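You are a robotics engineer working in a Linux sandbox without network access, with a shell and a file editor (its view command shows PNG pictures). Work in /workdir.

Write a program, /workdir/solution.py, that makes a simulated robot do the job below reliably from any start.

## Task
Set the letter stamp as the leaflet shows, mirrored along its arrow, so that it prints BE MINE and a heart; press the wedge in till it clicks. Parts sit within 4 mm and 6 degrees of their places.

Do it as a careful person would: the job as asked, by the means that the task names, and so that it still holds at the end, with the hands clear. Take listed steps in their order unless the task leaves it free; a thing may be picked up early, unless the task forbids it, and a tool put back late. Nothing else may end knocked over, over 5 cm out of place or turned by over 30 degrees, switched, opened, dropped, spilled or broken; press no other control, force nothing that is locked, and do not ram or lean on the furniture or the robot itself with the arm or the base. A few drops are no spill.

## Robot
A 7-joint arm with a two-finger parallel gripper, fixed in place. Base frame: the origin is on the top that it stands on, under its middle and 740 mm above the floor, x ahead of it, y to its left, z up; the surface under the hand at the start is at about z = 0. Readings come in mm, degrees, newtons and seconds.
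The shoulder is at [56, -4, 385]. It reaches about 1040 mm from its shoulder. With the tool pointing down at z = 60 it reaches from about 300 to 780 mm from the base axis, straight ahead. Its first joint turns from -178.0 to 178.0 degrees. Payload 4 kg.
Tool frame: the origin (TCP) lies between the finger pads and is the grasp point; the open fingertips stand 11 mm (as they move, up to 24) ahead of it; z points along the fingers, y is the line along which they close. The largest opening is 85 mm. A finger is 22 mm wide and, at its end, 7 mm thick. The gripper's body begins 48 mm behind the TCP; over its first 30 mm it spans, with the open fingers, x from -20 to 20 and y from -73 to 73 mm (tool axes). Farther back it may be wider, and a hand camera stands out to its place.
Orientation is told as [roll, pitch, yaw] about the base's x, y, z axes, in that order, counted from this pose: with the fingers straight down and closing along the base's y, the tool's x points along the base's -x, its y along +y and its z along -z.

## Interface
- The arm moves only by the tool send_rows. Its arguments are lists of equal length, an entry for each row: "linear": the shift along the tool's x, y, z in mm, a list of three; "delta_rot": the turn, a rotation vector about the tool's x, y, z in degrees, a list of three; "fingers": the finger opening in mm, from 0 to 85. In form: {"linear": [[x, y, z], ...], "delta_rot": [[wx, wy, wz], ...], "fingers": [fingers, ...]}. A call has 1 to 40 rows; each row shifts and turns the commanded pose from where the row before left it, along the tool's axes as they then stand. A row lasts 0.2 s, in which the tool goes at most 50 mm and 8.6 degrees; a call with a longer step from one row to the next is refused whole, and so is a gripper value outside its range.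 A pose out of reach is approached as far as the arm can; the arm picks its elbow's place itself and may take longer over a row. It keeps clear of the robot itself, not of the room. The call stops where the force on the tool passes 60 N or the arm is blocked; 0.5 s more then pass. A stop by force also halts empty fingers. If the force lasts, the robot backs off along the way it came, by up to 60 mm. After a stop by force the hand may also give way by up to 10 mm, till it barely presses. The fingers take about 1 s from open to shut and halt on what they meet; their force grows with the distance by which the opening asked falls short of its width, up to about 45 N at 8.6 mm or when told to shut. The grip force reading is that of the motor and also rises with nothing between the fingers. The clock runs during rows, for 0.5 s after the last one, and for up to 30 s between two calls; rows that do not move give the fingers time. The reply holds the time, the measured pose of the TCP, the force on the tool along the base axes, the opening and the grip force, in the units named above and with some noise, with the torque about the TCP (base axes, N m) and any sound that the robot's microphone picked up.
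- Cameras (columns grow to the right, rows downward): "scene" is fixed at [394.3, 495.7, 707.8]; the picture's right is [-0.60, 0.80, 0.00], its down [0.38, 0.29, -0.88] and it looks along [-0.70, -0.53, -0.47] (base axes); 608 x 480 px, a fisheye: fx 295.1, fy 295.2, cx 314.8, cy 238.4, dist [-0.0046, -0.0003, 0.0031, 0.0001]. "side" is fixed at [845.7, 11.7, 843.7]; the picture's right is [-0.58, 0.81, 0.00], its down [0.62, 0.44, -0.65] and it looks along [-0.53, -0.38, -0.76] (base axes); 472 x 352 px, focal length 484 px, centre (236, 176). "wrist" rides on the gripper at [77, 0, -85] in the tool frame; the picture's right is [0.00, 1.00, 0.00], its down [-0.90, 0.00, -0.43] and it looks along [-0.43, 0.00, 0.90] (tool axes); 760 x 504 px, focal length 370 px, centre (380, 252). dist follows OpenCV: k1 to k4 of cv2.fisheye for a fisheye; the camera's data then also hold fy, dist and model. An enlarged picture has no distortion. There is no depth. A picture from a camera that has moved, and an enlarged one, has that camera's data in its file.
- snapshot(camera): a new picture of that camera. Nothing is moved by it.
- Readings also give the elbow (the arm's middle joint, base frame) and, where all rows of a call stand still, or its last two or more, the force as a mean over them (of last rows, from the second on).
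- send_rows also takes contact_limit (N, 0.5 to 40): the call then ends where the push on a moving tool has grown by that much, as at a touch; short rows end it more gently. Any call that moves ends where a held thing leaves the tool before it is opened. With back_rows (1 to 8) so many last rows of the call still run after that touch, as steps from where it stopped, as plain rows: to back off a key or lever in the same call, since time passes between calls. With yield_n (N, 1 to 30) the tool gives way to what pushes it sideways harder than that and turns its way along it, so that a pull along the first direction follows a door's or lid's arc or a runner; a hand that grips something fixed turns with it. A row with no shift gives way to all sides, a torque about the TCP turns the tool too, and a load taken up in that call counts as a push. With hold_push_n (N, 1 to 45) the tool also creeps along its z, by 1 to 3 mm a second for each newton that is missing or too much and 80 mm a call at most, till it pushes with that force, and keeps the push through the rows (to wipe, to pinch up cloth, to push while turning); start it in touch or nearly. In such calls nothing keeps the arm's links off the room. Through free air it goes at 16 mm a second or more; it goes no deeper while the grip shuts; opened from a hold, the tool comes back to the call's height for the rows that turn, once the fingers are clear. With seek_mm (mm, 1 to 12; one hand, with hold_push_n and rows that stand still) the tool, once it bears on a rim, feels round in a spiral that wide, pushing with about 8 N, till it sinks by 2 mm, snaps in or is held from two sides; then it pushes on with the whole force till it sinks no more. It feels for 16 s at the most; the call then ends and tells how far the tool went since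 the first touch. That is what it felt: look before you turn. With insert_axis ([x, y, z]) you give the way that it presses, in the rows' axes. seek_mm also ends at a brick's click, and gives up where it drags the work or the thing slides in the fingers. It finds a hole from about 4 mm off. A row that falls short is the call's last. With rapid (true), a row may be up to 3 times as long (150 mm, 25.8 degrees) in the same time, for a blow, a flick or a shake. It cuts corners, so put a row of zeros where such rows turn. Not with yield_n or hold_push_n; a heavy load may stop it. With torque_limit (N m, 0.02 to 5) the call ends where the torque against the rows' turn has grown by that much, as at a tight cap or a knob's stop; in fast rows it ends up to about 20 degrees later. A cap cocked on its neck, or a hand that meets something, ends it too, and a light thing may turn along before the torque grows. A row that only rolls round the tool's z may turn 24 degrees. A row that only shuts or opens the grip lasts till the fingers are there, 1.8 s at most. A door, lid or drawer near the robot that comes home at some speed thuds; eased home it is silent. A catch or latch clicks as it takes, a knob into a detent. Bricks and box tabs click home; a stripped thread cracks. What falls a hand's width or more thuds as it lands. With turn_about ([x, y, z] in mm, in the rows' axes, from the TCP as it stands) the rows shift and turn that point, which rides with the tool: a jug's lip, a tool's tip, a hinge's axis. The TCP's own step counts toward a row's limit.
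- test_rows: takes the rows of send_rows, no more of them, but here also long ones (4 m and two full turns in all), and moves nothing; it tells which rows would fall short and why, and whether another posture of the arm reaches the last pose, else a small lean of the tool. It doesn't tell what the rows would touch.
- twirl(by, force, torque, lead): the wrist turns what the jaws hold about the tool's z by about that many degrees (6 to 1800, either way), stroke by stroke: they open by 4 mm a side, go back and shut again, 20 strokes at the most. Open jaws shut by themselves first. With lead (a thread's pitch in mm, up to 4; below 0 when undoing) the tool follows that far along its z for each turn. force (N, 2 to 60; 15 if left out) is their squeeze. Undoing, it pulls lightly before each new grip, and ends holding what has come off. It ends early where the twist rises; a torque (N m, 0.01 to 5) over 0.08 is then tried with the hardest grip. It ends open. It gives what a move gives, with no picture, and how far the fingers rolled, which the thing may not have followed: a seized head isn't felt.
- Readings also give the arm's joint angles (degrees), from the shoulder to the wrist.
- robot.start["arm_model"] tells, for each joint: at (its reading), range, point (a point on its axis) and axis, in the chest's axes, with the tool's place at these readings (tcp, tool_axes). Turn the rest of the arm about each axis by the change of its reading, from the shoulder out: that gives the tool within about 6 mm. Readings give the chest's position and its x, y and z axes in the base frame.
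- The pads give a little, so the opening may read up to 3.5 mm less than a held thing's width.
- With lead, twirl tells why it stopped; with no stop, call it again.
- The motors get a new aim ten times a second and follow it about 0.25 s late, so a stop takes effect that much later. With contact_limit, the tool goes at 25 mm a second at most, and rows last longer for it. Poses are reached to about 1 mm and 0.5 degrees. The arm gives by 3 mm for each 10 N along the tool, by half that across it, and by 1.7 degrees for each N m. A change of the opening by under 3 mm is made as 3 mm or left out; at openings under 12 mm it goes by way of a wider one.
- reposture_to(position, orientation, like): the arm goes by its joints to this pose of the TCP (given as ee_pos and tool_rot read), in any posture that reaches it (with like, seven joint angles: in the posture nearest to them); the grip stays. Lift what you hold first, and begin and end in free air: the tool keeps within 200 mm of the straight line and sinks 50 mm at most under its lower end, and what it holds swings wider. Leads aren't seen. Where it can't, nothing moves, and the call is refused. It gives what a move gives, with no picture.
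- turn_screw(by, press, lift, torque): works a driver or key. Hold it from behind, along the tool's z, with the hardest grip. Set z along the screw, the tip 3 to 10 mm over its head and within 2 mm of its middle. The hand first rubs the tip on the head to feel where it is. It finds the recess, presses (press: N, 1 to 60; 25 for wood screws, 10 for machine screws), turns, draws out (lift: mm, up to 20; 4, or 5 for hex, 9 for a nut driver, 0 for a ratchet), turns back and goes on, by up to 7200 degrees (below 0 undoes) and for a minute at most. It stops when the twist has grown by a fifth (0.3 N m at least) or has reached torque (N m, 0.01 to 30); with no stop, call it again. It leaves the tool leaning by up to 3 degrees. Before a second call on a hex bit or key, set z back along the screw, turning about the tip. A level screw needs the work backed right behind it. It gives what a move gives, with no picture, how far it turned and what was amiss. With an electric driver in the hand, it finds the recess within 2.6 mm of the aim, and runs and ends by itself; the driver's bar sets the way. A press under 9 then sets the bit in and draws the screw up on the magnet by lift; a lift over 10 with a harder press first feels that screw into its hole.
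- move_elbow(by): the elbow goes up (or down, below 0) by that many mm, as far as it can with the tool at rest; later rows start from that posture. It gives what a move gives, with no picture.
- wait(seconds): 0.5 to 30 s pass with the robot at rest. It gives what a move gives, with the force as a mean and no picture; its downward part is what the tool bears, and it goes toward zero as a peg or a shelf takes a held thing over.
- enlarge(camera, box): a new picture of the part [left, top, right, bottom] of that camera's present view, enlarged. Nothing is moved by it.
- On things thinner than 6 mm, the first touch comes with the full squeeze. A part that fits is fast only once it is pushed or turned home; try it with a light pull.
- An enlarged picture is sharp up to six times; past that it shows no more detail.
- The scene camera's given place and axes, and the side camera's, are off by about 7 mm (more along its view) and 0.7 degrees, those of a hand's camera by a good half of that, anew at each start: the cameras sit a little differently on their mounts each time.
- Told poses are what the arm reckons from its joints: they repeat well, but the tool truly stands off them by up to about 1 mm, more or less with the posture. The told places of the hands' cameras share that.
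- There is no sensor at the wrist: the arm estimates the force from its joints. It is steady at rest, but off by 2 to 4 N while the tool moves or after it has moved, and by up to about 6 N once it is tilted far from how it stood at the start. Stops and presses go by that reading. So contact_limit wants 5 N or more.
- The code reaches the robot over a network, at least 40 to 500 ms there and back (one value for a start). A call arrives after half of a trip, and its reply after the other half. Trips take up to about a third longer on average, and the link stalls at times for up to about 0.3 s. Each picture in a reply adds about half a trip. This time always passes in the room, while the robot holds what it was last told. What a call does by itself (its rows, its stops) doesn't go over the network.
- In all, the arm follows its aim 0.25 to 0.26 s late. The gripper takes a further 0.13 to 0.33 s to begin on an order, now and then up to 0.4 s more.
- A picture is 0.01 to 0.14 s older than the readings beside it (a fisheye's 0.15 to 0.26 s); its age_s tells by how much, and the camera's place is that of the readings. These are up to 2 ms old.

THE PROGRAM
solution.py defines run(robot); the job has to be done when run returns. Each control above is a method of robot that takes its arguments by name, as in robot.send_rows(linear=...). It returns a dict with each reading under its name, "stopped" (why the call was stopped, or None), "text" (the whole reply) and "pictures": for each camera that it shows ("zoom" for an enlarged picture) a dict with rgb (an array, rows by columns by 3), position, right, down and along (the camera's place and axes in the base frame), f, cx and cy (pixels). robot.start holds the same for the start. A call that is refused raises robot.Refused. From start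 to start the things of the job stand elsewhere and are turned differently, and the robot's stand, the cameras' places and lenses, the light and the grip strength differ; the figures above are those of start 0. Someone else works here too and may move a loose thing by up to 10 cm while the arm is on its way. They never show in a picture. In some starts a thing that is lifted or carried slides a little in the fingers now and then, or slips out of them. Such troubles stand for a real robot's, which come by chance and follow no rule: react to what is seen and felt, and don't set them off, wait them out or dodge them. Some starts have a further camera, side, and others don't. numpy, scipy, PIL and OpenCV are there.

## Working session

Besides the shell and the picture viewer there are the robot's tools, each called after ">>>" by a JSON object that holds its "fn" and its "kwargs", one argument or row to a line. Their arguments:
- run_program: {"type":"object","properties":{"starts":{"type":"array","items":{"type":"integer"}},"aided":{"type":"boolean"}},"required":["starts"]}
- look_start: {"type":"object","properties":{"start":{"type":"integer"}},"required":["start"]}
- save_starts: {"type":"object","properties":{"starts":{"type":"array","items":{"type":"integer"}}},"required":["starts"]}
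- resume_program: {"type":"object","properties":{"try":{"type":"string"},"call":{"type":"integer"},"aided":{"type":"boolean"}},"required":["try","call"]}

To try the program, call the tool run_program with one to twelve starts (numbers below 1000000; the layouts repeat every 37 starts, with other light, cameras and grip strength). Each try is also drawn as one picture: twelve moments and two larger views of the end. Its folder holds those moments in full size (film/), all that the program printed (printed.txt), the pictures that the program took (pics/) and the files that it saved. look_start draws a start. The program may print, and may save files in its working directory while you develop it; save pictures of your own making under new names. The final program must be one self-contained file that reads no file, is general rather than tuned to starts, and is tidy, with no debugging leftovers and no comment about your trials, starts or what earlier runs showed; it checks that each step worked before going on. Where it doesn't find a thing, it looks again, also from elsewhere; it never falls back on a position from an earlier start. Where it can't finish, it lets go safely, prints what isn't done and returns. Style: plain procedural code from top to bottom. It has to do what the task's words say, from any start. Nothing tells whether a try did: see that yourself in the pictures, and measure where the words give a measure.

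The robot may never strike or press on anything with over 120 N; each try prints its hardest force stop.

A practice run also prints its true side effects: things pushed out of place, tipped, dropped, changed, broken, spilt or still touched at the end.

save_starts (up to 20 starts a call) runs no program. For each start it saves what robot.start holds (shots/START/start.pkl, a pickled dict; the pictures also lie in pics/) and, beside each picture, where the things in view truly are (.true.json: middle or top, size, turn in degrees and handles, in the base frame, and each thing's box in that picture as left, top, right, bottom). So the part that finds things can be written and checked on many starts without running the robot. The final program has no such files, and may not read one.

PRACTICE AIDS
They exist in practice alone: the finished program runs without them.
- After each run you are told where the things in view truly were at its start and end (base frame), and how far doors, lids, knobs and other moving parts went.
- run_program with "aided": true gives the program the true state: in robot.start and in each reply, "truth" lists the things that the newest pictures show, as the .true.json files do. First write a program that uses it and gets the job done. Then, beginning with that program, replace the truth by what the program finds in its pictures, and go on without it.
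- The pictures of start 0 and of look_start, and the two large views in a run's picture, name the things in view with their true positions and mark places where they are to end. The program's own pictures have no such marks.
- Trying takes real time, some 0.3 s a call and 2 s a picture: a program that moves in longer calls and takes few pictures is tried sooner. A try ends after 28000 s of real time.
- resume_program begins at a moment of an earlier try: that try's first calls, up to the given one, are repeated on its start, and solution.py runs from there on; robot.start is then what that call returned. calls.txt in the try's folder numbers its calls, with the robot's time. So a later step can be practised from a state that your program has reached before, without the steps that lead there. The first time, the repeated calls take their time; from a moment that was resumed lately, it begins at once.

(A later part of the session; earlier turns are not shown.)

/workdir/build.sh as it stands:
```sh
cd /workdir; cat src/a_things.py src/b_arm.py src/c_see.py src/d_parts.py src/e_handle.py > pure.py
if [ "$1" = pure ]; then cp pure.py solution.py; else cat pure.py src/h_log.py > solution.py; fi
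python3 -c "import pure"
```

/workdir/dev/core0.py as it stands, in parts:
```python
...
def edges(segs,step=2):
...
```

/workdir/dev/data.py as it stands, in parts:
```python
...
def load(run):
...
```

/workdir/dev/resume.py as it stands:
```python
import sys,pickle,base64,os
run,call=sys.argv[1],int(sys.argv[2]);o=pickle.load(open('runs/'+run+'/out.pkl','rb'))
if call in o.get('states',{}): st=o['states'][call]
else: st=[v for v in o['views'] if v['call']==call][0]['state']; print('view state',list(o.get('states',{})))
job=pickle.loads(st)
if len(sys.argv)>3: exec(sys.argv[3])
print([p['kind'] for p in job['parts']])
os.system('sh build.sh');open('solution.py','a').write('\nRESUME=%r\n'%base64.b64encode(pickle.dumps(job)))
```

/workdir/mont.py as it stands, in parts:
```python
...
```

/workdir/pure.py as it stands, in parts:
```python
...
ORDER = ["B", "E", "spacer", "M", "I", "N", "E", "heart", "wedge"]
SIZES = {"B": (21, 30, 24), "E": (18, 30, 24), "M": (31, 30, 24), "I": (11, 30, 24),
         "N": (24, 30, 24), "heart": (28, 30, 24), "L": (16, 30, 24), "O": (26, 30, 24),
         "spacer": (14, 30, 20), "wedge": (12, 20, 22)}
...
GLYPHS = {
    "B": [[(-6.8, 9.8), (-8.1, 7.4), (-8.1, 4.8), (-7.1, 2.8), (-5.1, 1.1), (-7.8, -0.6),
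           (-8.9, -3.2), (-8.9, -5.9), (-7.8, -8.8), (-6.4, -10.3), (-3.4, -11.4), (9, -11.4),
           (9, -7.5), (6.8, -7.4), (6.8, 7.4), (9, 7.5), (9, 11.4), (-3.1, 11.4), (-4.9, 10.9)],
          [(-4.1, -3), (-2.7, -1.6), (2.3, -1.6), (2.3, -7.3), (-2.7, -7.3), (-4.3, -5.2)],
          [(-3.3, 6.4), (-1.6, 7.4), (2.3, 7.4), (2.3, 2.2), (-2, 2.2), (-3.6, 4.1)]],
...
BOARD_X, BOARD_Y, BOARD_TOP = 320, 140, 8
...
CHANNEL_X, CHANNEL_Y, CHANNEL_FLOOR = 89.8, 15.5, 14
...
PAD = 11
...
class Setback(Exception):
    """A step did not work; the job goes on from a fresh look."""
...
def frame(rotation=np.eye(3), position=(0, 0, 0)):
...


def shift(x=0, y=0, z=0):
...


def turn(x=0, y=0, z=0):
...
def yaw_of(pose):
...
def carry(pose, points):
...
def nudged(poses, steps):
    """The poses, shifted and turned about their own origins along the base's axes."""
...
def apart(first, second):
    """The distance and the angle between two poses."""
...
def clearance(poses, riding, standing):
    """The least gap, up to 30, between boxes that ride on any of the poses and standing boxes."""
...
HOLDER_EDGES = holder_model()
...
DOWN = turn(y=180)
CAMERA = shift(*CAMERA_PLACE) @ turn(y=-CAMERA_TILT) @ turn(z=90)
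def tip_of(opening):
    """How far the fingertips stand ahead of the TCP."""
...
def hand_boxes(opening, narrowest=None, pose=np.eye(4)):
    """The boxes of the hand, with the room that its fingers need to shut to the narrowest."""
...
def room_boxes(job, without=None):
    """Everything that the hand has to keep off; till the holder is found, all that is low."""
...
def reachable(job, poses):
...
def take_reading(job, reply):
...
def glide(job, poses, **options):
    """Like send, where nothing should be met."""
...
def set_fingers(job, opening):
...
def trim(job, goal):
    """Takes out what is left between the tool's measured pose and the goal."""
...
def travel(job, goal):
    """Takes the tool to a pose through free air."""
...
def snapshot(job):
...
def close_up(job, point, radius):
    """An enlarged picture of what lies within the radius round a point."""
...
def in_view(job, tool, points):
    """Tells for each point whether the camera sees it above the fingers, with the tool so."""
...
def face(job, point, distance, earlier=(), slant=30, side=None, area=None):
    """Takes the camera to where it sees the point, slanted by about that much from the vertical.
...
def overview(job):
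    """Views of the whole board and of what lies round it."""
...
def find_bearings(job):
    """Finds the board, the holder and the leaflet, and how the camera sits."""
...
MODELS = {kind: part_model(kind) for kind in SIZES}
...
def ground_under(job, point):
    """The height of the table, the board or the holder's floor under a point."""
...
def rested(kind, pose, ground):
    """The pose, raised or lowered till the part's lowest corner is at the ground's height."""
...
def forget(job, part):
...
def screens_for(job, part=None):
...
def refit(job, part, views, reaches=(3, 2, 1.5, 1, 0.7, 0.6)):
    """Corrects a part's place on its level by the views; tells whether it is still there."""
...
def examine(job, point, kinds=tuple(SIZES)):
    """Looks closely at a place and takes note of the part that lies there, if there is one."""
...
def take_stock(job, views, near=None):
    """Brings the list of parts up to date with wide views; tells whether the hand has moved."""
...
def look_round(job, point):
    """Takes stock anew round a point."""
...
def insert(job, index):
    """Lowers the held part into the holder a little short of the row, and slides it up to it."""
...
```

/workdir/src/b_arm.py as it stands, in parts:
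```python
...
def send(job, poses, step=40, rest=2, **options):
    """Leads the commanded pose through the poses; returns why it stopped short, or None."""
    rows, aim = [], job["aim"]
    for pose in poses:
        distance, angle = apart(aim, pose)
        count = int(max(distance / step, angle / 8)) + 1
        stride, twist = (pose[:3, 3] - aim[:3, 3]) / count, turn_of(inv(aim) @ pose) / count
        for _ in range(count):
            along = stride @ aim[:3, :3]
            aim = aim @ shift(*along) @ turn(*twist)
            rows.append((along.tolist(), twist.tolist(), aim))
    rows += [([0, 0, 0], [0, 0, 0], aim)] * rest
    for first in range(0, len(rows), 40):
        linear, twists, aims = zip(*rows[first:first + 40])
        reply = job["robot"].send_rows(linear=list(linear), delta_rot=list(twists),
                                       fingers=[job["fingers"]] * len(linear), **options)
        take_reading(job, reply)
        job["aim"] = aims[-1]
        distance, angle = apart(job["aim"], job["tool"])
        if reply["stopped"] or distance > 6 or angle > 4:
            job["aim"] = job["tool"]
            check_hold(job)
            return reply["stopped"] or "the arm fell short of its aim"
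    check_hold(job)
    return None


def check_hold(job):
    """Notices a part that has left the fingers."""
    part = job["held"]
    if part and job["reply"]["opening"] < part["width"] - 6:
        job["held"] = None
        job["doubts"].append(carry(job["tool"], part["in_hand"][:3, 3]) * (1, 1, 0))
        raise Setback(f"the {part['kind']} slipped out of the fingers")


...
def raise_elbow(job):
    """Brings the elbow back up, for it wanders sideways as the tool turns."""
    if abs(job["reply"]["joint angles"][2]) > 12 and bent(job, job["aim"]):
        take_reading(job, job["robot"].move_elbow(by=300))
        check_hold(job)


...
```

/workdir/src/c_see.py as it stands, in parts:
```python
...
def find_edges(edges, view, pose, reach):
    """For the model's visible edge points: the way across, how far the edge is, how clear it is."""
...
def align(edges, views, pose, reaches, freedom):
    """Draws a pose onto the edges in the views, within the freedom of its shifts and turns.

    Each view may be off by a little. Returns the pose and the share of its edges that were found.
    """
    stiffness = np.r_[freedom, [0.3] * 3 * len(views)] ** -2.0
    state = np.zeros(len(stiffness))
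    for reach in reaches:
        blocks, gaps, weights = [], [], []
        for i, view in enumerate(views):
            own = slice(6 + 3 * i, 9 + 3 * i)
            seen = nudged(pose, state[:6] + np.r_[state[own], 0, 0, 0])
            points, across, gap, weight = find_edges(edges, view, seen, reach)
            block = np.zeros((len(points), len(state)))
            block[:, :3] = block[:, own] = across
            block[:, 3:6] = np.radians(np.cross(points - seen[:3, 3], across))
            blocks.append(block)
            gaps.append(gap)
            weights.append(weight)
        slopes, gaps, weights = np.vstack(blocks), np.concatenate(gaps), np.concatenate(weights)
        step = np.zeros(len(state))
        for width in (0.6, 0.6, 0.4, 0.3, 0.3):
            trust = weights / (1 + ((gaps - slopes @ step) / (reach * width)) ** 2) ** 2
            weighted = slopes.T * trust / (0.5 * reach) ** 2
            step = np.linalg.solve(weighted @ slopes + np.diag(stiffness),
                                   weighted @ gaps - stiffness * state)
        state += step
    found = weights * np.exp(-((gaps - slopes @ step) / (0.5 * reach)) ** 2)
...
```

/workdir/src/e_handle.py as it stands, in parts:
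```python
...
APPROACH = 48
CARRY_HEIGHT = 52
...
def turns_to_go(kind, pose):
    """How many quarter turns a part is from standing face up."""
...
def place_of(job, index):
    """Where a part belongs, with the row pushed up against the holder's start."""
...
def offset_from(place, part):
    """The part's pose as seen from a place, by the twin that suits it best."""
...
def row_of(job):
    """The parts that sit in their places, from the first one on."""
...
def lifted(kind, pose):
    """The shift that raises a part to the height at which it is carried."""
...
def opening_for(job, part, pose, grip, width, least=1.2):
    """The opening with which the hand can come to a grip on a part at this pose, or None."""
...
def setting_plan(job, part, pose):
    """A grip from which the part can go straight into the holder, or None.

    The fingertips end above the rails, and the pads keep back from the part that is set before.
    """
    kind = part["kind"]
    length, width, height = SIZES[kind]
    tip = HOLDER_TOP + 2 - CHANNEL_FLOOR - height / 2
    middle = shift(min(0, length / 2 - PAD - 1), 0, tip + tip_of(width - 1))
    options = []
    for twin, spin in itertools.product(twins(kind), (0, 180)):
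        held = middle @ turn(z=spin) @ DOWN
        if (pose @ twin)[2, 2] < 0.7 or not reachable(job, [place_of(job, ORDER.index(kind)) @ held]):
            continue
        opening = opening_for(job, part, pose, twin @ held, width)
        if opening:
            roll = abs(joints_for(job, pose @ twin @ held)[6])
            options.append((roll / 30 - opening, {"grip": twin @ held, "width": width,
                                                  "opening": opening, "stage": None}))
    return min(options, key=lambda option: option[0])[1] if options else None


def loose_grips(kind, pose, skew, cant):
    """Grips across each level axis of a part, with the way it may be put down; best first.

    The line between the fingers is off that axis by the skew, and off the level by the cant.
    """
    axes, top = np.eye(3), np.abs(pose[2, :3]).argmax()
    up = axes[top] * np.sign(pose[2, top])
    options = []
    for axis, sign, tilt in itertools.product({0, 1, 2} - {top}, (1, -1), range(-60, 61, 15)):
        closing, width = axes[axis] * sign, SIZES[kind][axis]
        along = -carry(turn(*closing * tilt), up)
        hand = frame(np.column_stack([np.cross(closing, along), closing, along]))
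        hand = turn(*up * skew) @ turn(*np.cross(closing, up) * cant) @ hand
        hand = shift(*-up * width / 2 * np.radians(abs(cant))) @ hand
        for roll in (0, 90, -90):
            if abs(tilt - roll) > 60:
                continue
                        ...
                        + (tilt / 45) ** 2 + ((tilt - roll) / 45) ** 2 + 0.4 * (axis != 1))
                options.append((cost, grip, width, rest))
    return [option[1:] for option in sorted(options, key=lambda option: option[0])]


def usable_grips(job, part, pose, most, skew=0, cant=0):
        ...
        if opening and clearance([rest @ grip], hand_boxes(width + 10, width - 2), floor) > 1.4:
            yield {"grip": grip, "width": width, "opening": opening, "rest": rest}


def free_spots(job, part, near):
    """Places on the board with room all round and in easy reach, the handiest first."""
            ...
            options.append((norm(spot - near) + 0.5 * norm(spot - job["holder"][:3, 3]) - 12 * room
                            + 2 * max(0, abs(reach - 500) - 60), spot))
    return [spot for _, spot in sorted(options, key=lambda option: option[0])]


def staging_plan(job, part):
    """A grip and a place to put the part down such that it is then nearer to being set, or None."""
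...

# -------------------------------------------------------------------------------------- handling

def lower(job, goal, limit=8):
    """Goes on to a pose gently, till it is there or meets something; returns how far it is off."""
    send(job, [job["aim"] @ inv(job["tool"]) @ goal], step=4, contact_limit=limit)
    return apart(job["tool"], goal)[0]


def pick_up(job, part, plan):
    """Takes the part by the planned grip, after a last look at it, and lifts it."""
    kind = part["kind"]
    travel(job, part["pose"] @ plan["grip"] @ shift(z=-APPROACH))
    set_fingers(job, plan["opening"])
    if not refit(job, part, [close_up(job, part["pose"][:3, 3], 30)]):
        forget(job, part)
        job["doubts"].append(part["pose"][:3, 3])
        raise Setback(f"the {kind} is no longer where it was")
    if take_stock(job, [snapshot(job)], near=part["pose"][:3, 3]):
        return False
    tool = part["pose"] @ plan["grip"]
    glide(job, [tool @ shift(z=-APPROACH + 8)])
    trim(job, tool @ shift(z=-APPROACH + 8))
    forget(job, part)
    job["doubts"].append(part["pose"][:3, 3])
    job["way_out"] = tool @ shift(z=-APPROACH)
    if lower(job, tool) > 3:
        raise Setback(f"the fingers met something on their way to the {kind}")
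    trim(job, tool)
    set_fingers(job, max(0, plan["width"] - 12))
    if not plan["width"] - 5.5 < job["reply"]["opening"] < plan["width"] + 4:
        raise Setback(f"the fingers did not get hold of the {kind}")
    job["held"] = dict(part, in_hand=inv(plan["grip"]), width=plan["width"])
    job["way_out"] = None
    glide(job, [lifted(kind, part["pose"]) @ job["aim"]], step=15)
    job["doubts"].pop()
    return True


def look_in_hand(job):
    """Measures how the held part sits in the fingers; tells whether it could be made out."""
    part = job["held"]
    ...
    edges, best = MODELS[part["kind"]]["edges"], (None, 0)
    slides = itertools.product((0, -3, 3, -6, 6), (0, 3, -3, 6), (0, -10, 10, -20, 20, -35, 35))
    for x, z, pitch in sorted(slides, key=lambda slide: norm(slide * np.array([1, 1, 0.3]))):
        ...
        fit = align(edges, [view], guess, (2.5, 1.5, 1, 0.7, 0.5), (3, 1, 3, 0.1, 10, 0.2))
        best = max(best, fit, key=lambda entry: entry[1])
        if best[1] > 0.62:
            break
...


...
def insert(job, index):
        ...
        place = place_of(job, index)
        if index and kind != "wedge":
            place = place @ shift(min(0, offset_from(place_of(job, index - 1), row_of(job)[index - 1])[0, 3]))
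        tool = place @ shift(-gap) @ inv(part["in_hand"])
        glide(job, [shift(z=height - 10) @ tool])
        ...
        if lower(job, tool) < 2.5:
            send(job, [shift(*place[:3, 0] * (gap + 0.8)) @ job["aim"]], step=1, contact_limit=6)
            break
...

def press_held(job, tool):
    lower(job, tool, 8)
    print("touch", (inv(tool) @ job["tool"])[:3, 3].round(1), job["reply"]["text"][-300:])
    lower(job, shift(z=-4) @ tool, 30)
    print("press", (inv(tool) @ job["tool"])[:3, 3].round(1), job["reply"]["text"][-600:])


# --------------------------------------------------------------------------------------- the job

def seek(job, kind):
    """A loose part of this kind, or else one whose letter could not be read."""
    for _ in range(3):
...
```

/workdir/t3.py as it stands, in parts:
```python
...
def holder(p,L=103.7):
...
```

```bash
cd /workdir; cut -c1-220 runs/015_start15/log.txt | head -60
```

```text
 549.0 #0  LOOP
 549.0 #0  staging_plan plan w20 o37 stage [-200.7  -94.7   14. ] y-13.3 t90.0
 549.0 #0  > pick_up  wedge@[-337.4 -129.3    6. ] y-13.3 t90.0 plan w20 o37 stage [-200.7  -94.7   14. ] y-13.3 t90.0
 571.2 #9   refit True wedge@[-337.8 -129.8    6. ] y-11.1 t90.0 0.79
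 571.2 #10   strange_spots []
 579.7 #14   lower 0.7 [1.8, -0.4, 0.0] None
 587.4 #19  > put_down  [-200.7  -94.7   14. ] y-13.3 t90.0
 589.7 #21   in hand True [ 1.1  0.9 -0.2] [ 0.   0.8 -0. ] 0.85 20.4
 598.0 #25   lower 0.7 [1.5, 1.4, -0.5] None
 606.2 #31   > examine  [-200.7  -94.7   18. ] []
 610.7 #35    recognise [wedge@[-200.9  -94.9   14.1] y105.4 t91.0 f0.71 c402 m2.16 | wedge@[-200.9  -94.9   14.1] y-74.8 t91.0 f0.71 c402 m2.16 | wedge@[-201.5  -94.3   14.4] y-62.7 t96.9 f0.39 c388 m1.78]
 610.7 #35  LOOP
 610.7 #35  staging_plan plan w20 o36 stage [-200.7  -94.7   19. ] y-93.6 t0.0
 610.7 #35  > pick_up  wedge@[-200.9  -94.9   14. ] y-10.6 t90.0 plan w20 o36 stage [-200.7  -94.7   19. ] y-93.6 t0.0
 628.5 #44   refit True wedge@[-200.6  -94.5   14. ] y-13.4 t90.0 0.88
 628.5 #45   strange_spots []
 637.0 #49   lower 0.8 [0.6, -0.7, -4.3] None
 644.3 #54  > put_down  [-200.7  -94.7   19. ] y-93.6 t0.0
 644.3 #55   POSTURE [ 87.  94.  70.  78. -22.  52. -94.]
 652.6 #57   in hand True [ 0.8  0.  -0.8] [-0.   0.4  0. ] 0.90 20.0
 660.7 #61   lower 2.6 [-0.4, -1.3, 2.8] None
 669.1 #67   > examine  [-200.7  -94.7   18. ] []
 678.2 #73    recognise [wedge@[-200.8  -93.9   19.1] y-94.1 t0.1 f0.83 c301 m2.26 | wedge@[-200.8  -93.9   19.1] y85.9 t0.1 f0.83 c301 m2.26 | wedge@[-201.9  -94.2   20. ] y-94.0 t91.5 f0.44 c285 m1.79]
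 678.2 #73  LOOP
 678.2 #73  > pick_up  wedge@[-200.8  -93.9   19. ] y-94.1 t0.0 plan w20 o36 stage False
 684.0 #77   refit True wedge@[-200.8  -93.4   19. ] y-94.3 t0.0 0.90
 684.0 #78   strange_spots [[-230.8 -181.7   15. ] | [-226.7 -139.7   15. ]]
 687.9 #80   > examine  [-226.7 -139.7   15. ]
 689.6 #82  LOOP
 689.6 #82  > pick_up  wedge@[-200.8  -93.4   19. ] y-94.3 t0.0 plan w20 o36 stage False
 694.8 #86   refit True wedge@[-200.6  -93.5   19. ] y-94.4 t0.0 0.93
 694.8 #87   strange_spots [[-230.8 -181.7   15. ] | [-224.7 -139.7   15. ]]
 703.3 #91   lower 0.9 [0.1, -1.8, -1.8] None
 710.6 #96  > insert  8
 716.6 #99   holder [0.2 0.1 0. ] y0.0 t0.0 0.93
 716.6 #100   in hand True [ 2.2  0.8 -2.8] [ 0.   0.5 -0. ] 0.73 20.0
 721.6 #104   STOP stopped in row 3: the force on the tool changed by a [1.2, -1.7, -1.0] 20.0
 723.0 #104   lower 26.3 [1.2, -1.7, -1.0] stopped in row 3: the force on the tool changed by as much as was asked; the commanded pose now lies on the row's line, as far along as the tool got
 725.8 #105   SHORT [7. 1.] [  5.  55. -10.  94.  17.  32.  20.] time_s: 725.8 ee_pos: [556.2, 97.2, 49.0] tool_rot: [0.4, 0.1, -135.2] wrist_force: [5.1, 5.6, 3.2] mean force: [5.16, 5.64, 3.15] torque: [-0.17, -0.03, 0
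 725.8 #105   lower 6.7 [5.1, 5.6, 3.2] None
 730.8 #108   SHORT [7. 0.] [  4.  54. -10.  95.  17.  32.  20.] time_s: 730.8 ee_pos: [552.3, 94.2, 56.5] tool_rot: [0.3, -0.3, -135.1] wrist_force: [2.0, -0.8, -3.1] torque: [0.21, 0.1, 0.09] opening: 30.0 finger_force
 730.8 #108   ! insert the arm fell short of its aim
 730.8 #108  LOOP
 738.4 #113  > overview 
 769.8 #131  strange_spots []
 769.8 #131  > overview 
 790.2 #143  strange_spots []
 790.2 #143  > overview 
 812.6 #156  strange_spots []
 812.6 #156  LOOP
 812.6 #156  > overview 
 835.9 #170  strange_spots []
 835.9 #170  > overview 
 859.1 #184  strange_spots []
 859.1 #184  > overview 
 882.1 #198  strange_spots []
 882.1 #198  LOOP
 882.1 #198  > overview 
 905.4 #212  strange_spots []
 905.4 #212  > overview 
```

```bash
cd /workdir && grep -B2 SHORT runs/015_start15/log.txt | tail -4 | cut -c1-200; grep -n "#8[0-9] \|#7[0-9] " runs/015_start15/log.txt | grep LOOP; python3 - <<'E'
import sys;sys.path.insert(0,'.')
from dev.data import *
from dev.draw import *
from mont import mont
import glob
o=pickle.load(open('runs/015_start15/out.pkl','rb'))
fs=sorted(glob.glob('runs/015_start15/pics/*'))
print(len(fs),len(o['views']),fs[:6],[v['call'] for v in o['views'][:5]])
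E
```

```text
--
1090.0 #323  LOOP
1090.0 #323  > overview 
1111.5 #335   SHORT [6. 0.] [ 19.  50. -16.  52.  13.  79. -84.] time_s: 1111.5 ee_pos: [623.9, 269.9, 286.0] tool_rot: [0.1, 0.2, 128.7] wrist_force: [0.5, -0.1, -2.5] mean force: [0.99, 0.37, -2.4] 
24: 678.2 #73  LOOP
29: 689.6 #82  LOOP
370 184 ['runs/015_start15/pics/383_zoom.json', 'runs/015_start15/pics/383_zoom.png', 'runs/015_start15/pics/392_zoom.json', 'runs/015_start15/pics/392_zoom.png', 'runs/015_start15/pics/393_wrist.json', 'runs/015_start15/pics/393_wrist.png'] [9, 10, 21, 33, 35]
```

```bash
cd /workdir && python3 - <<'E'
p='src/c_see.py';s=open(p).read()
old=s[s.index("    Each view may be off by a little."):s.index("        slopes, gaps, weights = np.vstack")]
new='''    Each view may be off by a little, and by more along its ray, where only the model's size tells.
    Returns the pose and the share of its edges that were found.
    """
    size = np.ptp(edges["points"], axis=0).max()
    rays = [(pose[:3, 3] - view["eye"][:3, 3]) * 0.6 / size for view in views]
    slacks = [np.column_stack([0.3 * np.eye(3), ray]) for ray in rays]
    stiffness = np.r_[freedom, np.ones(4 * len(views))] ** -2.0
    state = np.zeros(len(stiffness))
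    for reach in reaches:
        blocks, gaps, weights = [], [], []
        for i, (view, slack) in enumerate(zip(views, slacks)):
            own = slice(6 + 4 * i, 10 + 4 * i)
            seen = nudged(pose, state[:6] + np.r_[slack @ state[own], 0, 0, 0])
            points, across, gap, weight = find_edges(edges, view, seen, reach)
            block = np.zeros((len(points), len(state)))
            block[:, :3], block[:, own] = across, across @ slack
            block[:, 3:6] = np.radians(np.cross(points - seen[:3, 3], across))
            blocks.append(block)
            gaps.append(gap)
            weights.append(weight)
'''
s=s.replace(old,new)
open(p,'w').write(s)
p='src/b_arm.py';s=open(p).read()
old=s[s.index("        job[\"aim\"] = aims[-1]"):s.index("def check_hold")]
new='''        distance, angle = apart(aims[-1], job["tool"])
        job["aim"] = aims[-1] if distance < 1.5 and angle < 1 and not reply["stopped"] else job["tool"]
        check_hold(job)
        if reply["stopped"] or distance > 12 or angle > 5:
            return reply["stopped"] or "the arm fell short of its aim"
    return None


'''
s=s.replace(old,new)
s=s.replace('''move_elbow(by=300))
''','''move_elbow(by=300))
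        job["aim"] = job["tool"]
''')
open(p,'w').write(s)
p='src/e_handle.py';s=open(p).read()
old=s[s.index("def lower("):s.index("def pick_up")]
new='''def lower(job, goal, limit=8):
    """Goes on to a pose gently, till it is there or meets something; returns how far it is off.

    The force reading is rough, so a touch counts only when a second go gets no farther.
    """
    left = np.inf
    for _ in range(4):
        stopped = send(job, [job["aim"] @ inv(job["tool"]) @ goal], step=4, contact_limit=limit)
        before, left = left, apart(job["tool"], goal)[0]
        if not stopped or left < 2 or left > before - 1.5:
            break
    return left


'''
s=s.replace(old,new)
old=s[s.index("    slides = itertools.product((0, -3"):s.index("        best = max(best, fit, key=lambda entry: entry[1])\n        if best[1] > 0.62")]
new='''    down = -job["tool"][2, :3]
    freedom = (*(0.6 + 2.5 * np.abs(down)), 0.3, 10, 0.3)
    slides = itertools.product((0, 3, 6, 10), (0, -10, 10, -20, 20, -35, 35))
    for drop, pitch in sorted(slides, key=lambda slide: slide[0] + 0.3 * abs(slide[1])):
        guess = nudged(part["in_hand"], np.r_[drop * down, 0, pitch, 0])
        fit = align(edges, [view], guess, (2.5, 1.5, 1, 0.7, 0.5), freedom)
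'''
s=s.replace(old,new)
old=s[s.index("def press_held"):s.index("# --------------------------------------------------------------------------------------- the job")]
new='''def press_held(job, tool):
    lower(job, tool, 8)
    show = lambda: print((inv(tool) @ job["tool"])[:3, 3].round(1), job["reply"]["wrist_force"], job["reply"]["text"].split("chest axes")[1][60:], [k for k in job["reply"] if "sound" in k])
    show()
    for force in (10, 20, 30, 40):
        send(job, [], rest=8, hold_push_n=force)
        show()
    raise SystemError


'''
s=s.replace(old,new)
s=s.replace("(gap + 0.8)","(gap + 2)")
s=s.replace('''        if index and kind != "wedge":
            place = place @ shift(min(0, offset_from(place_of(job, index - 1), row_of(job)[index - 1])[0, 3]))
''','''        if index:
            slack = min(0, offset_from(place_of(job, index - 1), row_of(job)[index - 1])[0, 3])
            place = place @ shift(slack / 2 if kind == "wedge" else slack)
''')
open(p,'w').write(s)
E
python3 dev/resume.py 015_start15 82
```

```text
['O', 'L', 'B', 'E', 'spacer', 'M', 'I', 'N', 'E', 'heart', 'wedge']
```

>>> {"fn": "resume_program", "kwargs": {
  "try": "015_start15",
  "call": 418,
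  "aided": true
}}

```text
start 15: the program ran to its end; ended at 734 s after 26 calls; force stops 0; side effects: ls holder is still touched; ls wedge is still touched; picture: runs/016_start15/film.png
truly, at the start (base frame, mm): letter b block middle [707.0, 181.0, 20.0], turned -146.0 degrees; letter e block middle [339.0, -182.0, 20.0], turned 45.0 degrees; dark spacer block middle [292.0, -209.0, 18.0], turned -135.0 degrees; letter m block middle [627.0, 15.0, 20.0], turned 100.0 degrees; letter i block middle [503.0, 144.0, 20.0], turned -56.0 degrees; letter n block middle [561.0, 230.0, 20.0], turned -159.0 degrees; letter e block middle [383.0, -48.0, 20.0], turned -178.0 degrees; heart block middle [324.0, 35.0, 20.0], turned 46.0 degrees; yellow wedge middle [639.0, 363.0, 6.0], turned -169.0 degrees; stamp holder middle [492.0, 32.0, 17.0], turned -135.0 degrees; green project board middle [494.0, 34.0, 4.0], turned -135.0 degrees
truly, at the end (base frame, mm): letter b block middle [437.0, -23.0, 26.0], turned -136.0 degrees; letter e block middle [521.0, 60.0, 26.0], turned -135.0 degrees; dark spacer block middle [463.0, 2.0, 24.0], turned -135.0 degrees; letter m block middle [478.0, 18.0, 26.0], turned -135.0 degrees; letter i block middle [493.0, 33.0, 26.0], turned 45.0 degrees; letter n block middle [505.0, 46.0, 26.0], turned -135.0 degrees; letter e block middle [451.0, -9.0, 26.0], turned -135.0 degrees; heart block middle [537.0, 76.0, 26.0], turned -135.0 degrees; yellow wedge middle [552.0, 91.0, 25.0], turned -135.0 degrees; stamp holder middle [493.0, 32.0, 16.0], turned -135.0 degrees; green project board middle [494.0, 34.0, 4.0], turned -135.0 degrees; letter o block middle [681.0, 80.0, 20.0], turned -145.0 degrees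; letter stamp leaflet middle [676.0, -165.0, 133.0], turned -137.0 degrees; letter l block middle [253.0, -72.0, 20.0], turned -123.0 degrees
[ 0.2  0.4 -0.9] [1.3, -0.3, -0.1]  []
[0.6 0.4 0.3] [-1.5, 0.5, 10.1] 
heard: snap []
[0.8 0.5 0.5] [-3.7, -0.8, 19.4] , 1.0]] []
[1.3 0.6 2.4] [-6.6, -1.1, 30.4] , 1.0]] []
[1.4 0.7 2.5] [-9.8, -1.6, 40.2] , 1.0]] []
Traceback (most recent call last):
  File "solution.py", line 1646, in run
    try: _run(robot)
         ~~~~^^^^^^^
  File "solution.py", line 1556, in run
    set_next_part(job)
    ~~~~~~~~~~~~~^^^^^
  File "solution.py", line 1517, in set_next_part
    insert(job, index)
    ~~~~~~^^^^^^^^^^^^
  File "solution.py", line 1582, in g
    try: r = f(*a, **k)
             ~^^^^^^^^^
  File "solution.py", line 1456, in insert
    press_held(job, tool)
    ~~~~~~~~~~^^^^^^^^^^^
  File "solution.py", line 1480, in press_held
    raise SystemError
SystemError

row 8 cpu 0
```

```bash
cd /workdir; cut -c1-220 runs/016_start15/log.txt | head -16
```

```text
 689.8 #0  LOOP
 689.8 #0  > pick_up  wedge@[-200.8  -93.4   19. ] y-94.3 t0.0 plan w20 o36 stage False
 694.7 #4   refit True wedge@[-200.7  -93.5   19. ] y-94.4 t0.0 0.93
 694.7 #5   strange_spots [[-230.8 -181.7   15. ] | [-224.7 -139.7   15. ]]
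 703.3 #9   lower 0.9 [-0.3, -2.1, -1.5] None
 710.6 #14  > insert  8
 716.6 #17   holder [ 0.1 -0.2 -0. ] y-0.0 t0.0 0.94
 716.6 #18   in hand True [ 0.   0.2 -0.4] [-0. -1.  0.] 0.76 20.0
 724.2 #22   lower 1.0 [1.3, -0.3, -0.1] None
 724.2 #23   TEXT ['heard: snap']
 733.7 #26   ! insert 
 733.7 #26  Traceback (most recent call last):
  File "solution.py", line 1646, in run
    try: _run(robot)
         ~~~~^^^^^^^
  File "solution.py", line 1556, in run
```

```bash
cd /workdir && grep -h -o '"name": "letter stamp leaflet"[^}]*' shots/15/pics/*.true.json | head -1; for s in 0 3 8 22 25 31; do grep -h -o '"name": "letter stamp leaflet"[^}]*' shots/$s/pics/*.true.json | head -1 | cut -c30-130; done; python3 - <<'E'
import pickle,numpy as np
from pure import *
for r in '013','014':
    o=pickle.load(open(f'runs/{r}_start15/out.pkl','rb'));L=o['job']['leaflet'];print(L[:3,3].round(1),yaw_of(L), carry(L,(0,96,0)).round())
o=pickle.load(open(f'runs/016_start15/out.pkl','rb'));print({k:v for k,v in o['job']['reply'].items() if k not in('truth','pictures','text')})
E
cat runs/015_start15/calls.txt | sed -n '388,394p'; grep POSTURE runs/01[345]*/log.txt | head
```

```text
", "centre": [340.0, -587.0, 133.0], "size": [420.0, 193.0, 265.0], "yaw": -178.0, "tilt": 0, "foot_t
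", "centre": [760.0, -70.0, 133.0], "size": [420.0, 193.0, 265.0], "yaw": -135.0, "tilt": 0, "foot_to
", "centre": [689.0, -139.0, 133.0], "size": [420.0, 193.0, 265.0], "yaw": -135.0, "tilt": 0, "foot_t
", "centre": [600.0, -231.0, 133.0], "size": [420.0, 193.0, 265.0], "yaw": -136.0, "tilt": 0, "foot_t
[610.2 -96.2   0. ] -136.58897779047487 [ 676. -166.    0.]
[610.7 -96.7   0. ] -136.45730835390535 [ 677. -166.    0.]
{'stopped': None, 'time_s': 733.7, 'ee_pos': [556.2, 95.6, 48.6], 'tool_rot': [0.1, 0.5, -135.3], 'wrist_force': [-9.8, -1.6, 40.2], 'mean force': [-9.68, -1.65, 39.16], 'torque': [-0.16, 0.68, 0.04], 'opening': 20.0, 'finger_force': 30.7, 'joint angles': [4.0, 55.5, -10.7, 94.4, 16.7, 31.3, 20.2], 'elbow': [406.0, 18.9, 624.0], "joints allow a turn about the tool's z of": [260.0, -190.0], 'chest position': [-0.3, -0.1, 384.7], 'chest axes': [[1.0, 0.0, 0.0008], [0.0, 1.0, 0.0001], [-0.0008, -0.0001, 1.0]]}
388 641.3 s send_rows
389 642.5 s send_rows
390 644.3 s send_rows
391 648.7 s send_rows
392 652.6 s move_elbow
393 652.9 s enlarge
394 654.4 s send_rows
runs/015_start15/log.txt: 644.3 #55   POSTURE [ 87.  94.  70.  78. -22.  52. -94.]
```

```bash
cd /workdir && python3 - <<'E'
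p='src/e_handle.py';s=open(p).read()
head=s[:s.index("# -------------------------------------------------------------------------------------- handling")]
head=head.replace('''            options.append((roll / 30 - opening, {"grip": twin @ held, "width": width,
                                                  "opening": opening, "stage": None}))''','''            options.append((roll / 30 - opening, {"grip": twin @ held, "in_hand": inv(held),
                                                  "width": width, "opening": opening}))''')
head=head.replace('''            yield {"grip": grip, "width": width, "opening": opening, "rest": rest}''','''            yield {"grip": grip, "in_hand": inv(grip), "width": width, "opening": opening,
                   "rest": rest}''')
head=head.replace('''def loose_grips(kind, pose, skew, cant):''','''def loose_grips(job, kind, pose, skew, cant):''').replace("loose_grips(kind, pose, skew, cant)","loose_grips(job, kind, pose, skew, cant)")
head=head.replace('''                options.append((cost, grip, width, rest))''','''                options.append((cost + whim(job), grip, width, rest))''')
head=head.replace('''+ 2 * max(0, abs(reach - 500) - 60), spot))''','''+ 2 * max(0, abs(reach - 500) - 60) + 20 * whim(job), spot))''')
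tail='''# -------------------------------------------------------------------------------------- handling

def lower(job, goal, limit=8):
    """Goes on to a pose gently, till it is there or meets something; returns how far it is off.

    The force reading is rough, so a touch counts only when a second go gets no farther.
    """
    left = np.inf
    for _ in range(4):
        stopped = send(job, [job["aim"] @ inv(job["tool"]) @ goal], step=4, contact_limit=limit)
        before, left = left, apart(job["tool"], goal)[0]
        if not stopped or left < 2 or left > before - 1.5:
            break
    return left


def pick_up(job, part, plan):
    """Takes the part by the planned grip and lifts it, unless a last look shows something new."""
    kind = part["kind"]
    travel(job, part["pose"] @ plan["grip"] @ shift(z=-APPROACH))
    set_fingers(job, plan["opening"])
    if not refit(job, part, [close_up(job, part["pose"][:3, 3], 30)]):
        doubt(job, part)
        raise Setback(f"the {kind} is no longer where it was")
    if take_stock(job, [snapshot(job)], near=part["pose"][:3, 3]):
        return False
    tool = part["pose"] @ plan["grip"]
    glide(job, [tool @ shift(z=8 - APPROACH)])
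    trim(job, tool @ shift(z=8 - APPROACH))
    doubt(job, part)
    job["way_out"] = tool @ shift(z=-APPROACH)
    if lower(job, tool) > 3:
        raise Setback(f"the fingers met something on their way to the {kind}")
    trim(job, tool)
    set_fingers(job, max(0, plan["width"] - 12))
    if not plan["width"] - 5 < job["reply"]["opening"] < span_of(kind, plan["grip"]) + 3:
        raise Setback(f"the fingers did not get hold of the {kind}")
    job["held"], job["way_out"] = dict(part, in_hand=plan["in_hand"], width=plan["width"]), None
    job["doubts"].pop()
    glide(job, [lifted(kind, part["pose"]) @ job["aim"]], step=15)
    return True


def look_in_hand(job):
    """Measures how the held part sits in the fingers; tells whether it could be made out."""
    part, to_hand = job["held"], inv(job["tool"])
    view = close_up(job, carry(job["tool"], part["in_hand"][:3, 3]), 30)
    view = dict(view, eye=to_hand @ view["eye"],
                hand=[(to_hand @ pose, half) for pose, half in view["hand"]])
    square, down = squared(part["in_hand"], np.array([0, 1, 0])), -to_hand[:3, 2]
    askew = apart(square, part["in_hand"])[1]
    freedom = (*(0.6 + askew / 10 + 2.5 * np.abs(down)), 0.3 + askew / 2, 10, 0.3 + askew / 2)
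    slides = sorted(itertools.product((0, 3, 6, 10), (0, -10, 10, -20, 20, -35, 35)),
                    key=lambda slide: slide[0] + 0.3 * abs(slide[1]))
    best = (None, 0)
    for (drop, pitch), pose in itertools.product(slides, [square, part["in_hand"]][:1 + (askew > 2)]):
        guess = nudged(pose, np.r_[drop * down, 0, pitch, 0])
        fit = align(MODELS[part["kind"]]["edges"], [view], guess, (2.5, 1.5, 1, 0.7, 0.5), freedom)
        best = max(best, fit, key=lambda entry: entry[1])
        if best[1] > 0.65:
            break
    if best[1] > 0.45:
        part["in_hand"] = best[0]
    return best[1] > 0.45


def let_go(job):
    """Opens the fingers a little and draws them back."""
    job["held"], job["way_out"] = None, job["tool"] @ shift(z=-APPROACH)
    set_fingers(job, round(job["reply"]["opening"]) + 10)
    glide(job, [job["aim"] @ shift(z=-12)], step=6, rest=0)
    glide(job, [job["way_out"]], step=20)
    job["way_out"] = None


def put_down(job, stage):
    """Puts the held part down at a pose on the board, and looks at how it lies."""
    part, count = job["held"], len(job["parts"])
    kind, tool, lift = part["kind"], stage @ inv(part["in_hand"]), lifted(part["kind"], stage)
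    travel(job, lift @ tool)
    if look_in_hand(job):
        if opening_for(job, part, stage, inv(part["in_hand"]), part["width"], 0.5):
            tool = stage @ inv(part["in_hand"])
        tool = rested(kind, tool @ part["in_hand"], BOARD_TOP) @ inv(part["in_hand"])
        glide(job, [lift @ tool])
    trim(job, lift @ tool)
    if lower(job, shift(z=-0.6) @ tool) > 10:
        job["blocked"].append(stage[:3, 3])
        glide(job, [lift @ tool], step=15)
        raise Setback(f"something lies where the {kind} was to be put down")
    job["doubts"].append(stage[:3, 3])
    let_go(job)
    set_fingers(job, 85)
    examine(job, np.append(stage[:2, 3], 18), [kind] if part["sure"] else list(SIZES))
    if len(job["parts"]) > count:
        job["doubts"].pop()


def put_aside(job):
    """Puts the held part down on a free spot, flat if it can be, or else as it hangs."""
    part = job["held"]
    pose = job["tool"] @ part["in_hand"]
    hanging = frame(pose[:3, :3])
    for rest, spot, spin in itertools.product((squared(hanging, UP), hanging),
                                              free_spots(job, None, pose[:3, 3])[:30], (0, 60, -60)):
        stage = rested(part["kind"], shift(*spot) @ turn(z=spin) @ rest, BOARD_TOP)
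        if opening_for(job, part, stage, inv(part["in_hand"]), part["width"], 0.1):
            put_down(job, stage)
            return
    raise Setback("there is no free spot on the board")


def track_holder(job):
    """Corrects the holder's pose by a view from where the hand stands."""
    view = dict(snapshot(job), screens=screens_for(job))
    pose, found = align(HOLDER_EDGES, [view], job["holder"], (3, 2, 1.5, 1, 0.8),
                        (1, 1, 0.01, 0.01, 0.01, 1))
    if found < 0.65:
        job["lost"] = True
        raise Setback("the holder is no longer where it was")
    for part in row_of(job):
        part["pose"] = pose @ inv(job["holder"]) @ part["pose"]
    job["holder"] = pose


def next_place(job):
    """Where the next part goes, as the row before it lies."""
    row = row_of(job)
    place = place_of(job, len(row))
    slack = min(0, offset_from(place_of(job, len(row) - 1), row[-1])[0, 3]) if row else 0
    return place @ shift(slack / 2 if ORDER[len(row)] == "wedge" else slack)


def press(job):
    """Pushes down harder and harder, till a click is heard."""
    for force in (12, 20, 28, 36, 44):
        if not job["clicked"]:
            send(job, [], rest=8, hold_push_n=force)


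def insert(job):
    """Lowers the held part into the holder, and slides it up to the row or presses it home."""
    part = job["held"]
    kind, height = part["kind"], CARRY_HEIGHT - CHANNEL_FLOOR
    gap = {"heart": 1.3, "wedge": 0}.get(kind, 2.5)
    travel(job, next_place(job) @ shift(-gap, 0, height) @ inv(part["in_hand"]))
    job["clicked"] = False
    for x, y in ((0, 0), (-0.8, 0.7), (-0.8, -0.7), (0.8, 0)):
        track_holder(job)
        if not look_in_hand(job):
            raise Setback(f"the {kind} is not to be made out in the fingers")
        place = next_place(job)
        tool = place @ shift(x - gap, y) @ inv(part["in_hand"])
        if (apart(np.eye(4), frame(squared(tool, UP)[:3, :3].T @ tool[:3, :3]))[1] > 15
                or clearance([tool], hand_boxes(part["width"] + 2), room_boxes(job)) < 0):
            raise Setback(f"the {kind} has slid in the fingers")
        glide(job, [shift(z=height - 10) @ tool])
        trim(job, shift(z=height - 10) @ tool)
        if lower(job, tool) < (9 if kind == "wedge" else 2.5):
            break
        glide(job, [shift(z=height) @ tool], step=15)
    else:
        job["doubts"].append(place[:3, 3])
        raise Setback(f"the {kind} does not go into the holder")
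    if kind == "wedge":
        press(job)
    else:
        send(job, [shift(*place[:3, 0] * (gap + 1.5)) @ job["aim"]], step=1, contact_limit=6)
    job["doubts"].append(place[:3, 3])
    let_go(job)
    part = {"kind": kind, "pose": place, "sure": True}
    job["parts"].append(part)
    if not seated(job, part):
        forget(job, part)
        raise Setback(f"the {kind} does not sit in its place")
    job["doubts"].pop()


def seated(job, part):
    """Tells whether a part is still in the holder, and notes it if it is the wrong way round."""
    point, views = part["pose"][:3, 3], []
    for attempt in range(3):
        eye = (job["tool"] @ CAMERA)[:3, 3]
        if attempt or norm(eye - point) > 220 or not in_view(job, job["tool"], point[None], 0.2)[0]:
            set_fingers(job, 85)
            face(job, point, 180, views, slant=15)
        views.append(close_up(job, point, 30))
        turned = dict(part, pose=part["pose"] @ turn(z=180))
        found = refit(job, part, views[-1:])
        job["parts"].remove  # placeholder
        if found:
            return True
    return False


def press_wedge(job):
    """Presses on the top of the wedge with the shut fingers, keeping them off the heart."""
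    top = shift(*row_of(job)[-1]["pose"][:2, 3], CHANNEL_FLOOR + SIZES["wedge"][2] + tip_of(0))
    tools = [top @ frame(job["holder"][:3, :3]) @ shift(4 - PAD) @ turn(z=spin) @ DOWN
             for spin in (0, 180)]
    tool = min(tools, key=lambda pose: not reachable(job, [pose]))
    set_fingers(job, 0)
    travel(job, shift(z=30) @ tool)
    trim(job, shift(z=30) @ tool)
    lower(job, tool)
    press(job)
    glide(job, [shift(z=APPROACH) @ tool], step=15)
    set_fingers(job, 85)
    if not job["clicked"]:
        raise Setback("the wedge did not click")


# --------------------------------------------------------------------------------------- the job

def loose_parts(job):
    row = row_of(job)
    return [part for part in job["parts"] if not any(part is other for other in row)]


def check_row(job):
    """Looks at each part of the row; tells whether all of them sit in their places."""
    row = row_of(job)
    for part in row:
        if not seated(job, part):
            doubt(job, part)
    return len(row_of(job)) == len(row)


def next_part(job):
    """The loose part that has to be moved next, or None if it has not been seen.

    A stray part in or on the holder comes first, then the one that the row needs, and
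    failing that one whose letter could not be read.
    """
    kind, loose = ORDER[len(row_of(job))], loose_parts(job)
    strays = [part for part in loose if ground_under(job, part["pose"][:3, 3]) == CHANNEL_FLOOR]
    if strays:
        return min(strays, key=lambda part: carry(inv(job["holder"]), part["pose"][:3, 3]) @ (1, 0, -9))
    found = [part for part in loose if part["kind"] == kind or kind in GLYPHS and not part["sure"]]
    return min(found, default=None, key=lambda part: (part["kind"] != kind, not part["sure"],
                                                      turns_to_go(kind, part["pose"]) + whim(job)))


def make_room(job, part):
    """The neighbour of a part that can be moved out of its way, with the plan for that."""
    for other in loose_parts(job):
        if other is not part and other["kind"] in ORDER and apart(other["pose"], part["pose"])[0] < 90:
            job["blocked"].append(part["pose"][:3, 3])
            plan = staging_plan(job, other)
            if plan:
                return other, plan
    doubt(job, part)
    raise Setback(f"there is no way to take hold of the {part['kind']}")


def set_next_part(job):
    """Brings the next part of the row one move nearer to its place."""
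    kind, part = ORDER[len(row_of(job))], next_part(job)
    if part is None:
        job["examined"] = []
        set_fingers(job, 85)
        take_stock(job, overview(job))
        if next_part(job) is None:
            raise Setback(f"the {kind} is not to be found")
        return
    ready = part["kind"] == kind and part["sure"] and job["setbacks"] % 3 != 2
    plan = ready and setting_plan(job, part, part["pose"]) or staging_plan(job, part)
    if not plan:
        part, plan = make_room(job, part)
    if not pick_up(job, part, plan):
        return
    if "stage" in plan:
        put_down(job, plan["stage"])
    else:
        insert(job)
        job["setbacks"] = 0


def free_hand(job):
    """Draws the hand back from where a step has left it."""
    if job["way_out"] is not None:
        way_out, job["way_out"] = job["way_out"], None
        set_fingers(job, min(85, max(job["fingers"], round(job["reply"]["opening"]) + 8)))
        send(job, [way_out], step=10)
    if job["aim"][2, 3] < 75:
        send(job, [shift(z=75 - job["aim"][2, 3]) @ job["aim"]], step=15)


def start_afresh(job):
    """Finds everything anew; the parts of the row are looked for where they were in the holder."""
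    if job["parts"]:
        job["kept"] = [dict(part, pose=inv(job["holder"]) @ part["pose"]) for part in row_of(job)]
    job.update(parts=[], examined=[], doubts=[], blocked=[])
    views = find_bearings(job)
    job["parts"] = [dict(part, pose=job["holder"] @ part["pose"]) for part in job["kept"]]
    job["lost"] = False
    take_stock(job, views)


def take_step(job):
    """Does what is due next; tells whether the job is done."""
    free_hand(job)
    mend_posture(job)
    placed = 0 if job["lost"] else len(row_of(job))
    if job["lost"]:
        start_afresh(job)
    elif job["held"]:
        put_aside(job)
    elif job["doubts"]:
        look_round(job, job["doubts"].pop())
    elif placed < len(ORDER) - 1:
        job["checked"] = False
        set_next_part(job)
    elif not job["checked"]:
        job["checked"] = check_row(job)
    elif placed < len(ORDER):
        set_next_part(job)
    elif not job["clicked"]:
        press_wedge(job)
    else:
        return check_row(job)
    return False


def withdraw(job):
    """Lets go of what may still be held, low over what is under it, and lifts the hand clear."""
    free_hand(job)
    if job["held"]:
        lower(job, shift(z=-job["aim"][2, 3]) @ job["aim"])
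        let_go(job)
    send(job, [shift(z=max(0, 160 - job["aim"][2, 3])) @ job["aim"]])


def start_job(robot):
    start = robot.start
    arm = np.array(start["arm_model"]["point"]) @ start["chest axes"] + start["chest position"]
    job = {"robot": robot, "shoulder": np.array([*arm[0, :2], arm[1, 2]]), "fingers": 85,
           "mount": np.eye(4), "balance": np.zeros(3, np.float32), "random": np.random.default_rng(),
           "parts": [], "kept": [], "held": None, "way_out": None, "setbacks": 0,
           "lost": True, "stuck": False, "checked": False, "clicked": False}
    take_reading(job, start)
    job["aim"] = job["tool"]
    return job


def run(robot):
    job, done = start_job(robot), False
    for _ in range(150):
        try:
            done = take_step(job)
        except (Setback, robot.Refused) as setback:
            print("Setback:", setback)
            job["setbacks"] += 1
        if done or job["setbacks"] > 12:
            break
    try:
        withdraw(job)
    except (Setback, robot.Refused) as setback:
        print("Setback:", setback)
    if done:
        print("The stamp is set, and its wedge has clicked home.")
    else:
        placed = 0 if job["lost"] else len(row_of(job))
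        print("Not done: setting", ", ".join(ORDER[placed:] + ["and pressing the wedge home."]))
'''
open(p,'w').write(head+tail)
E
```

```text
(no output)
```

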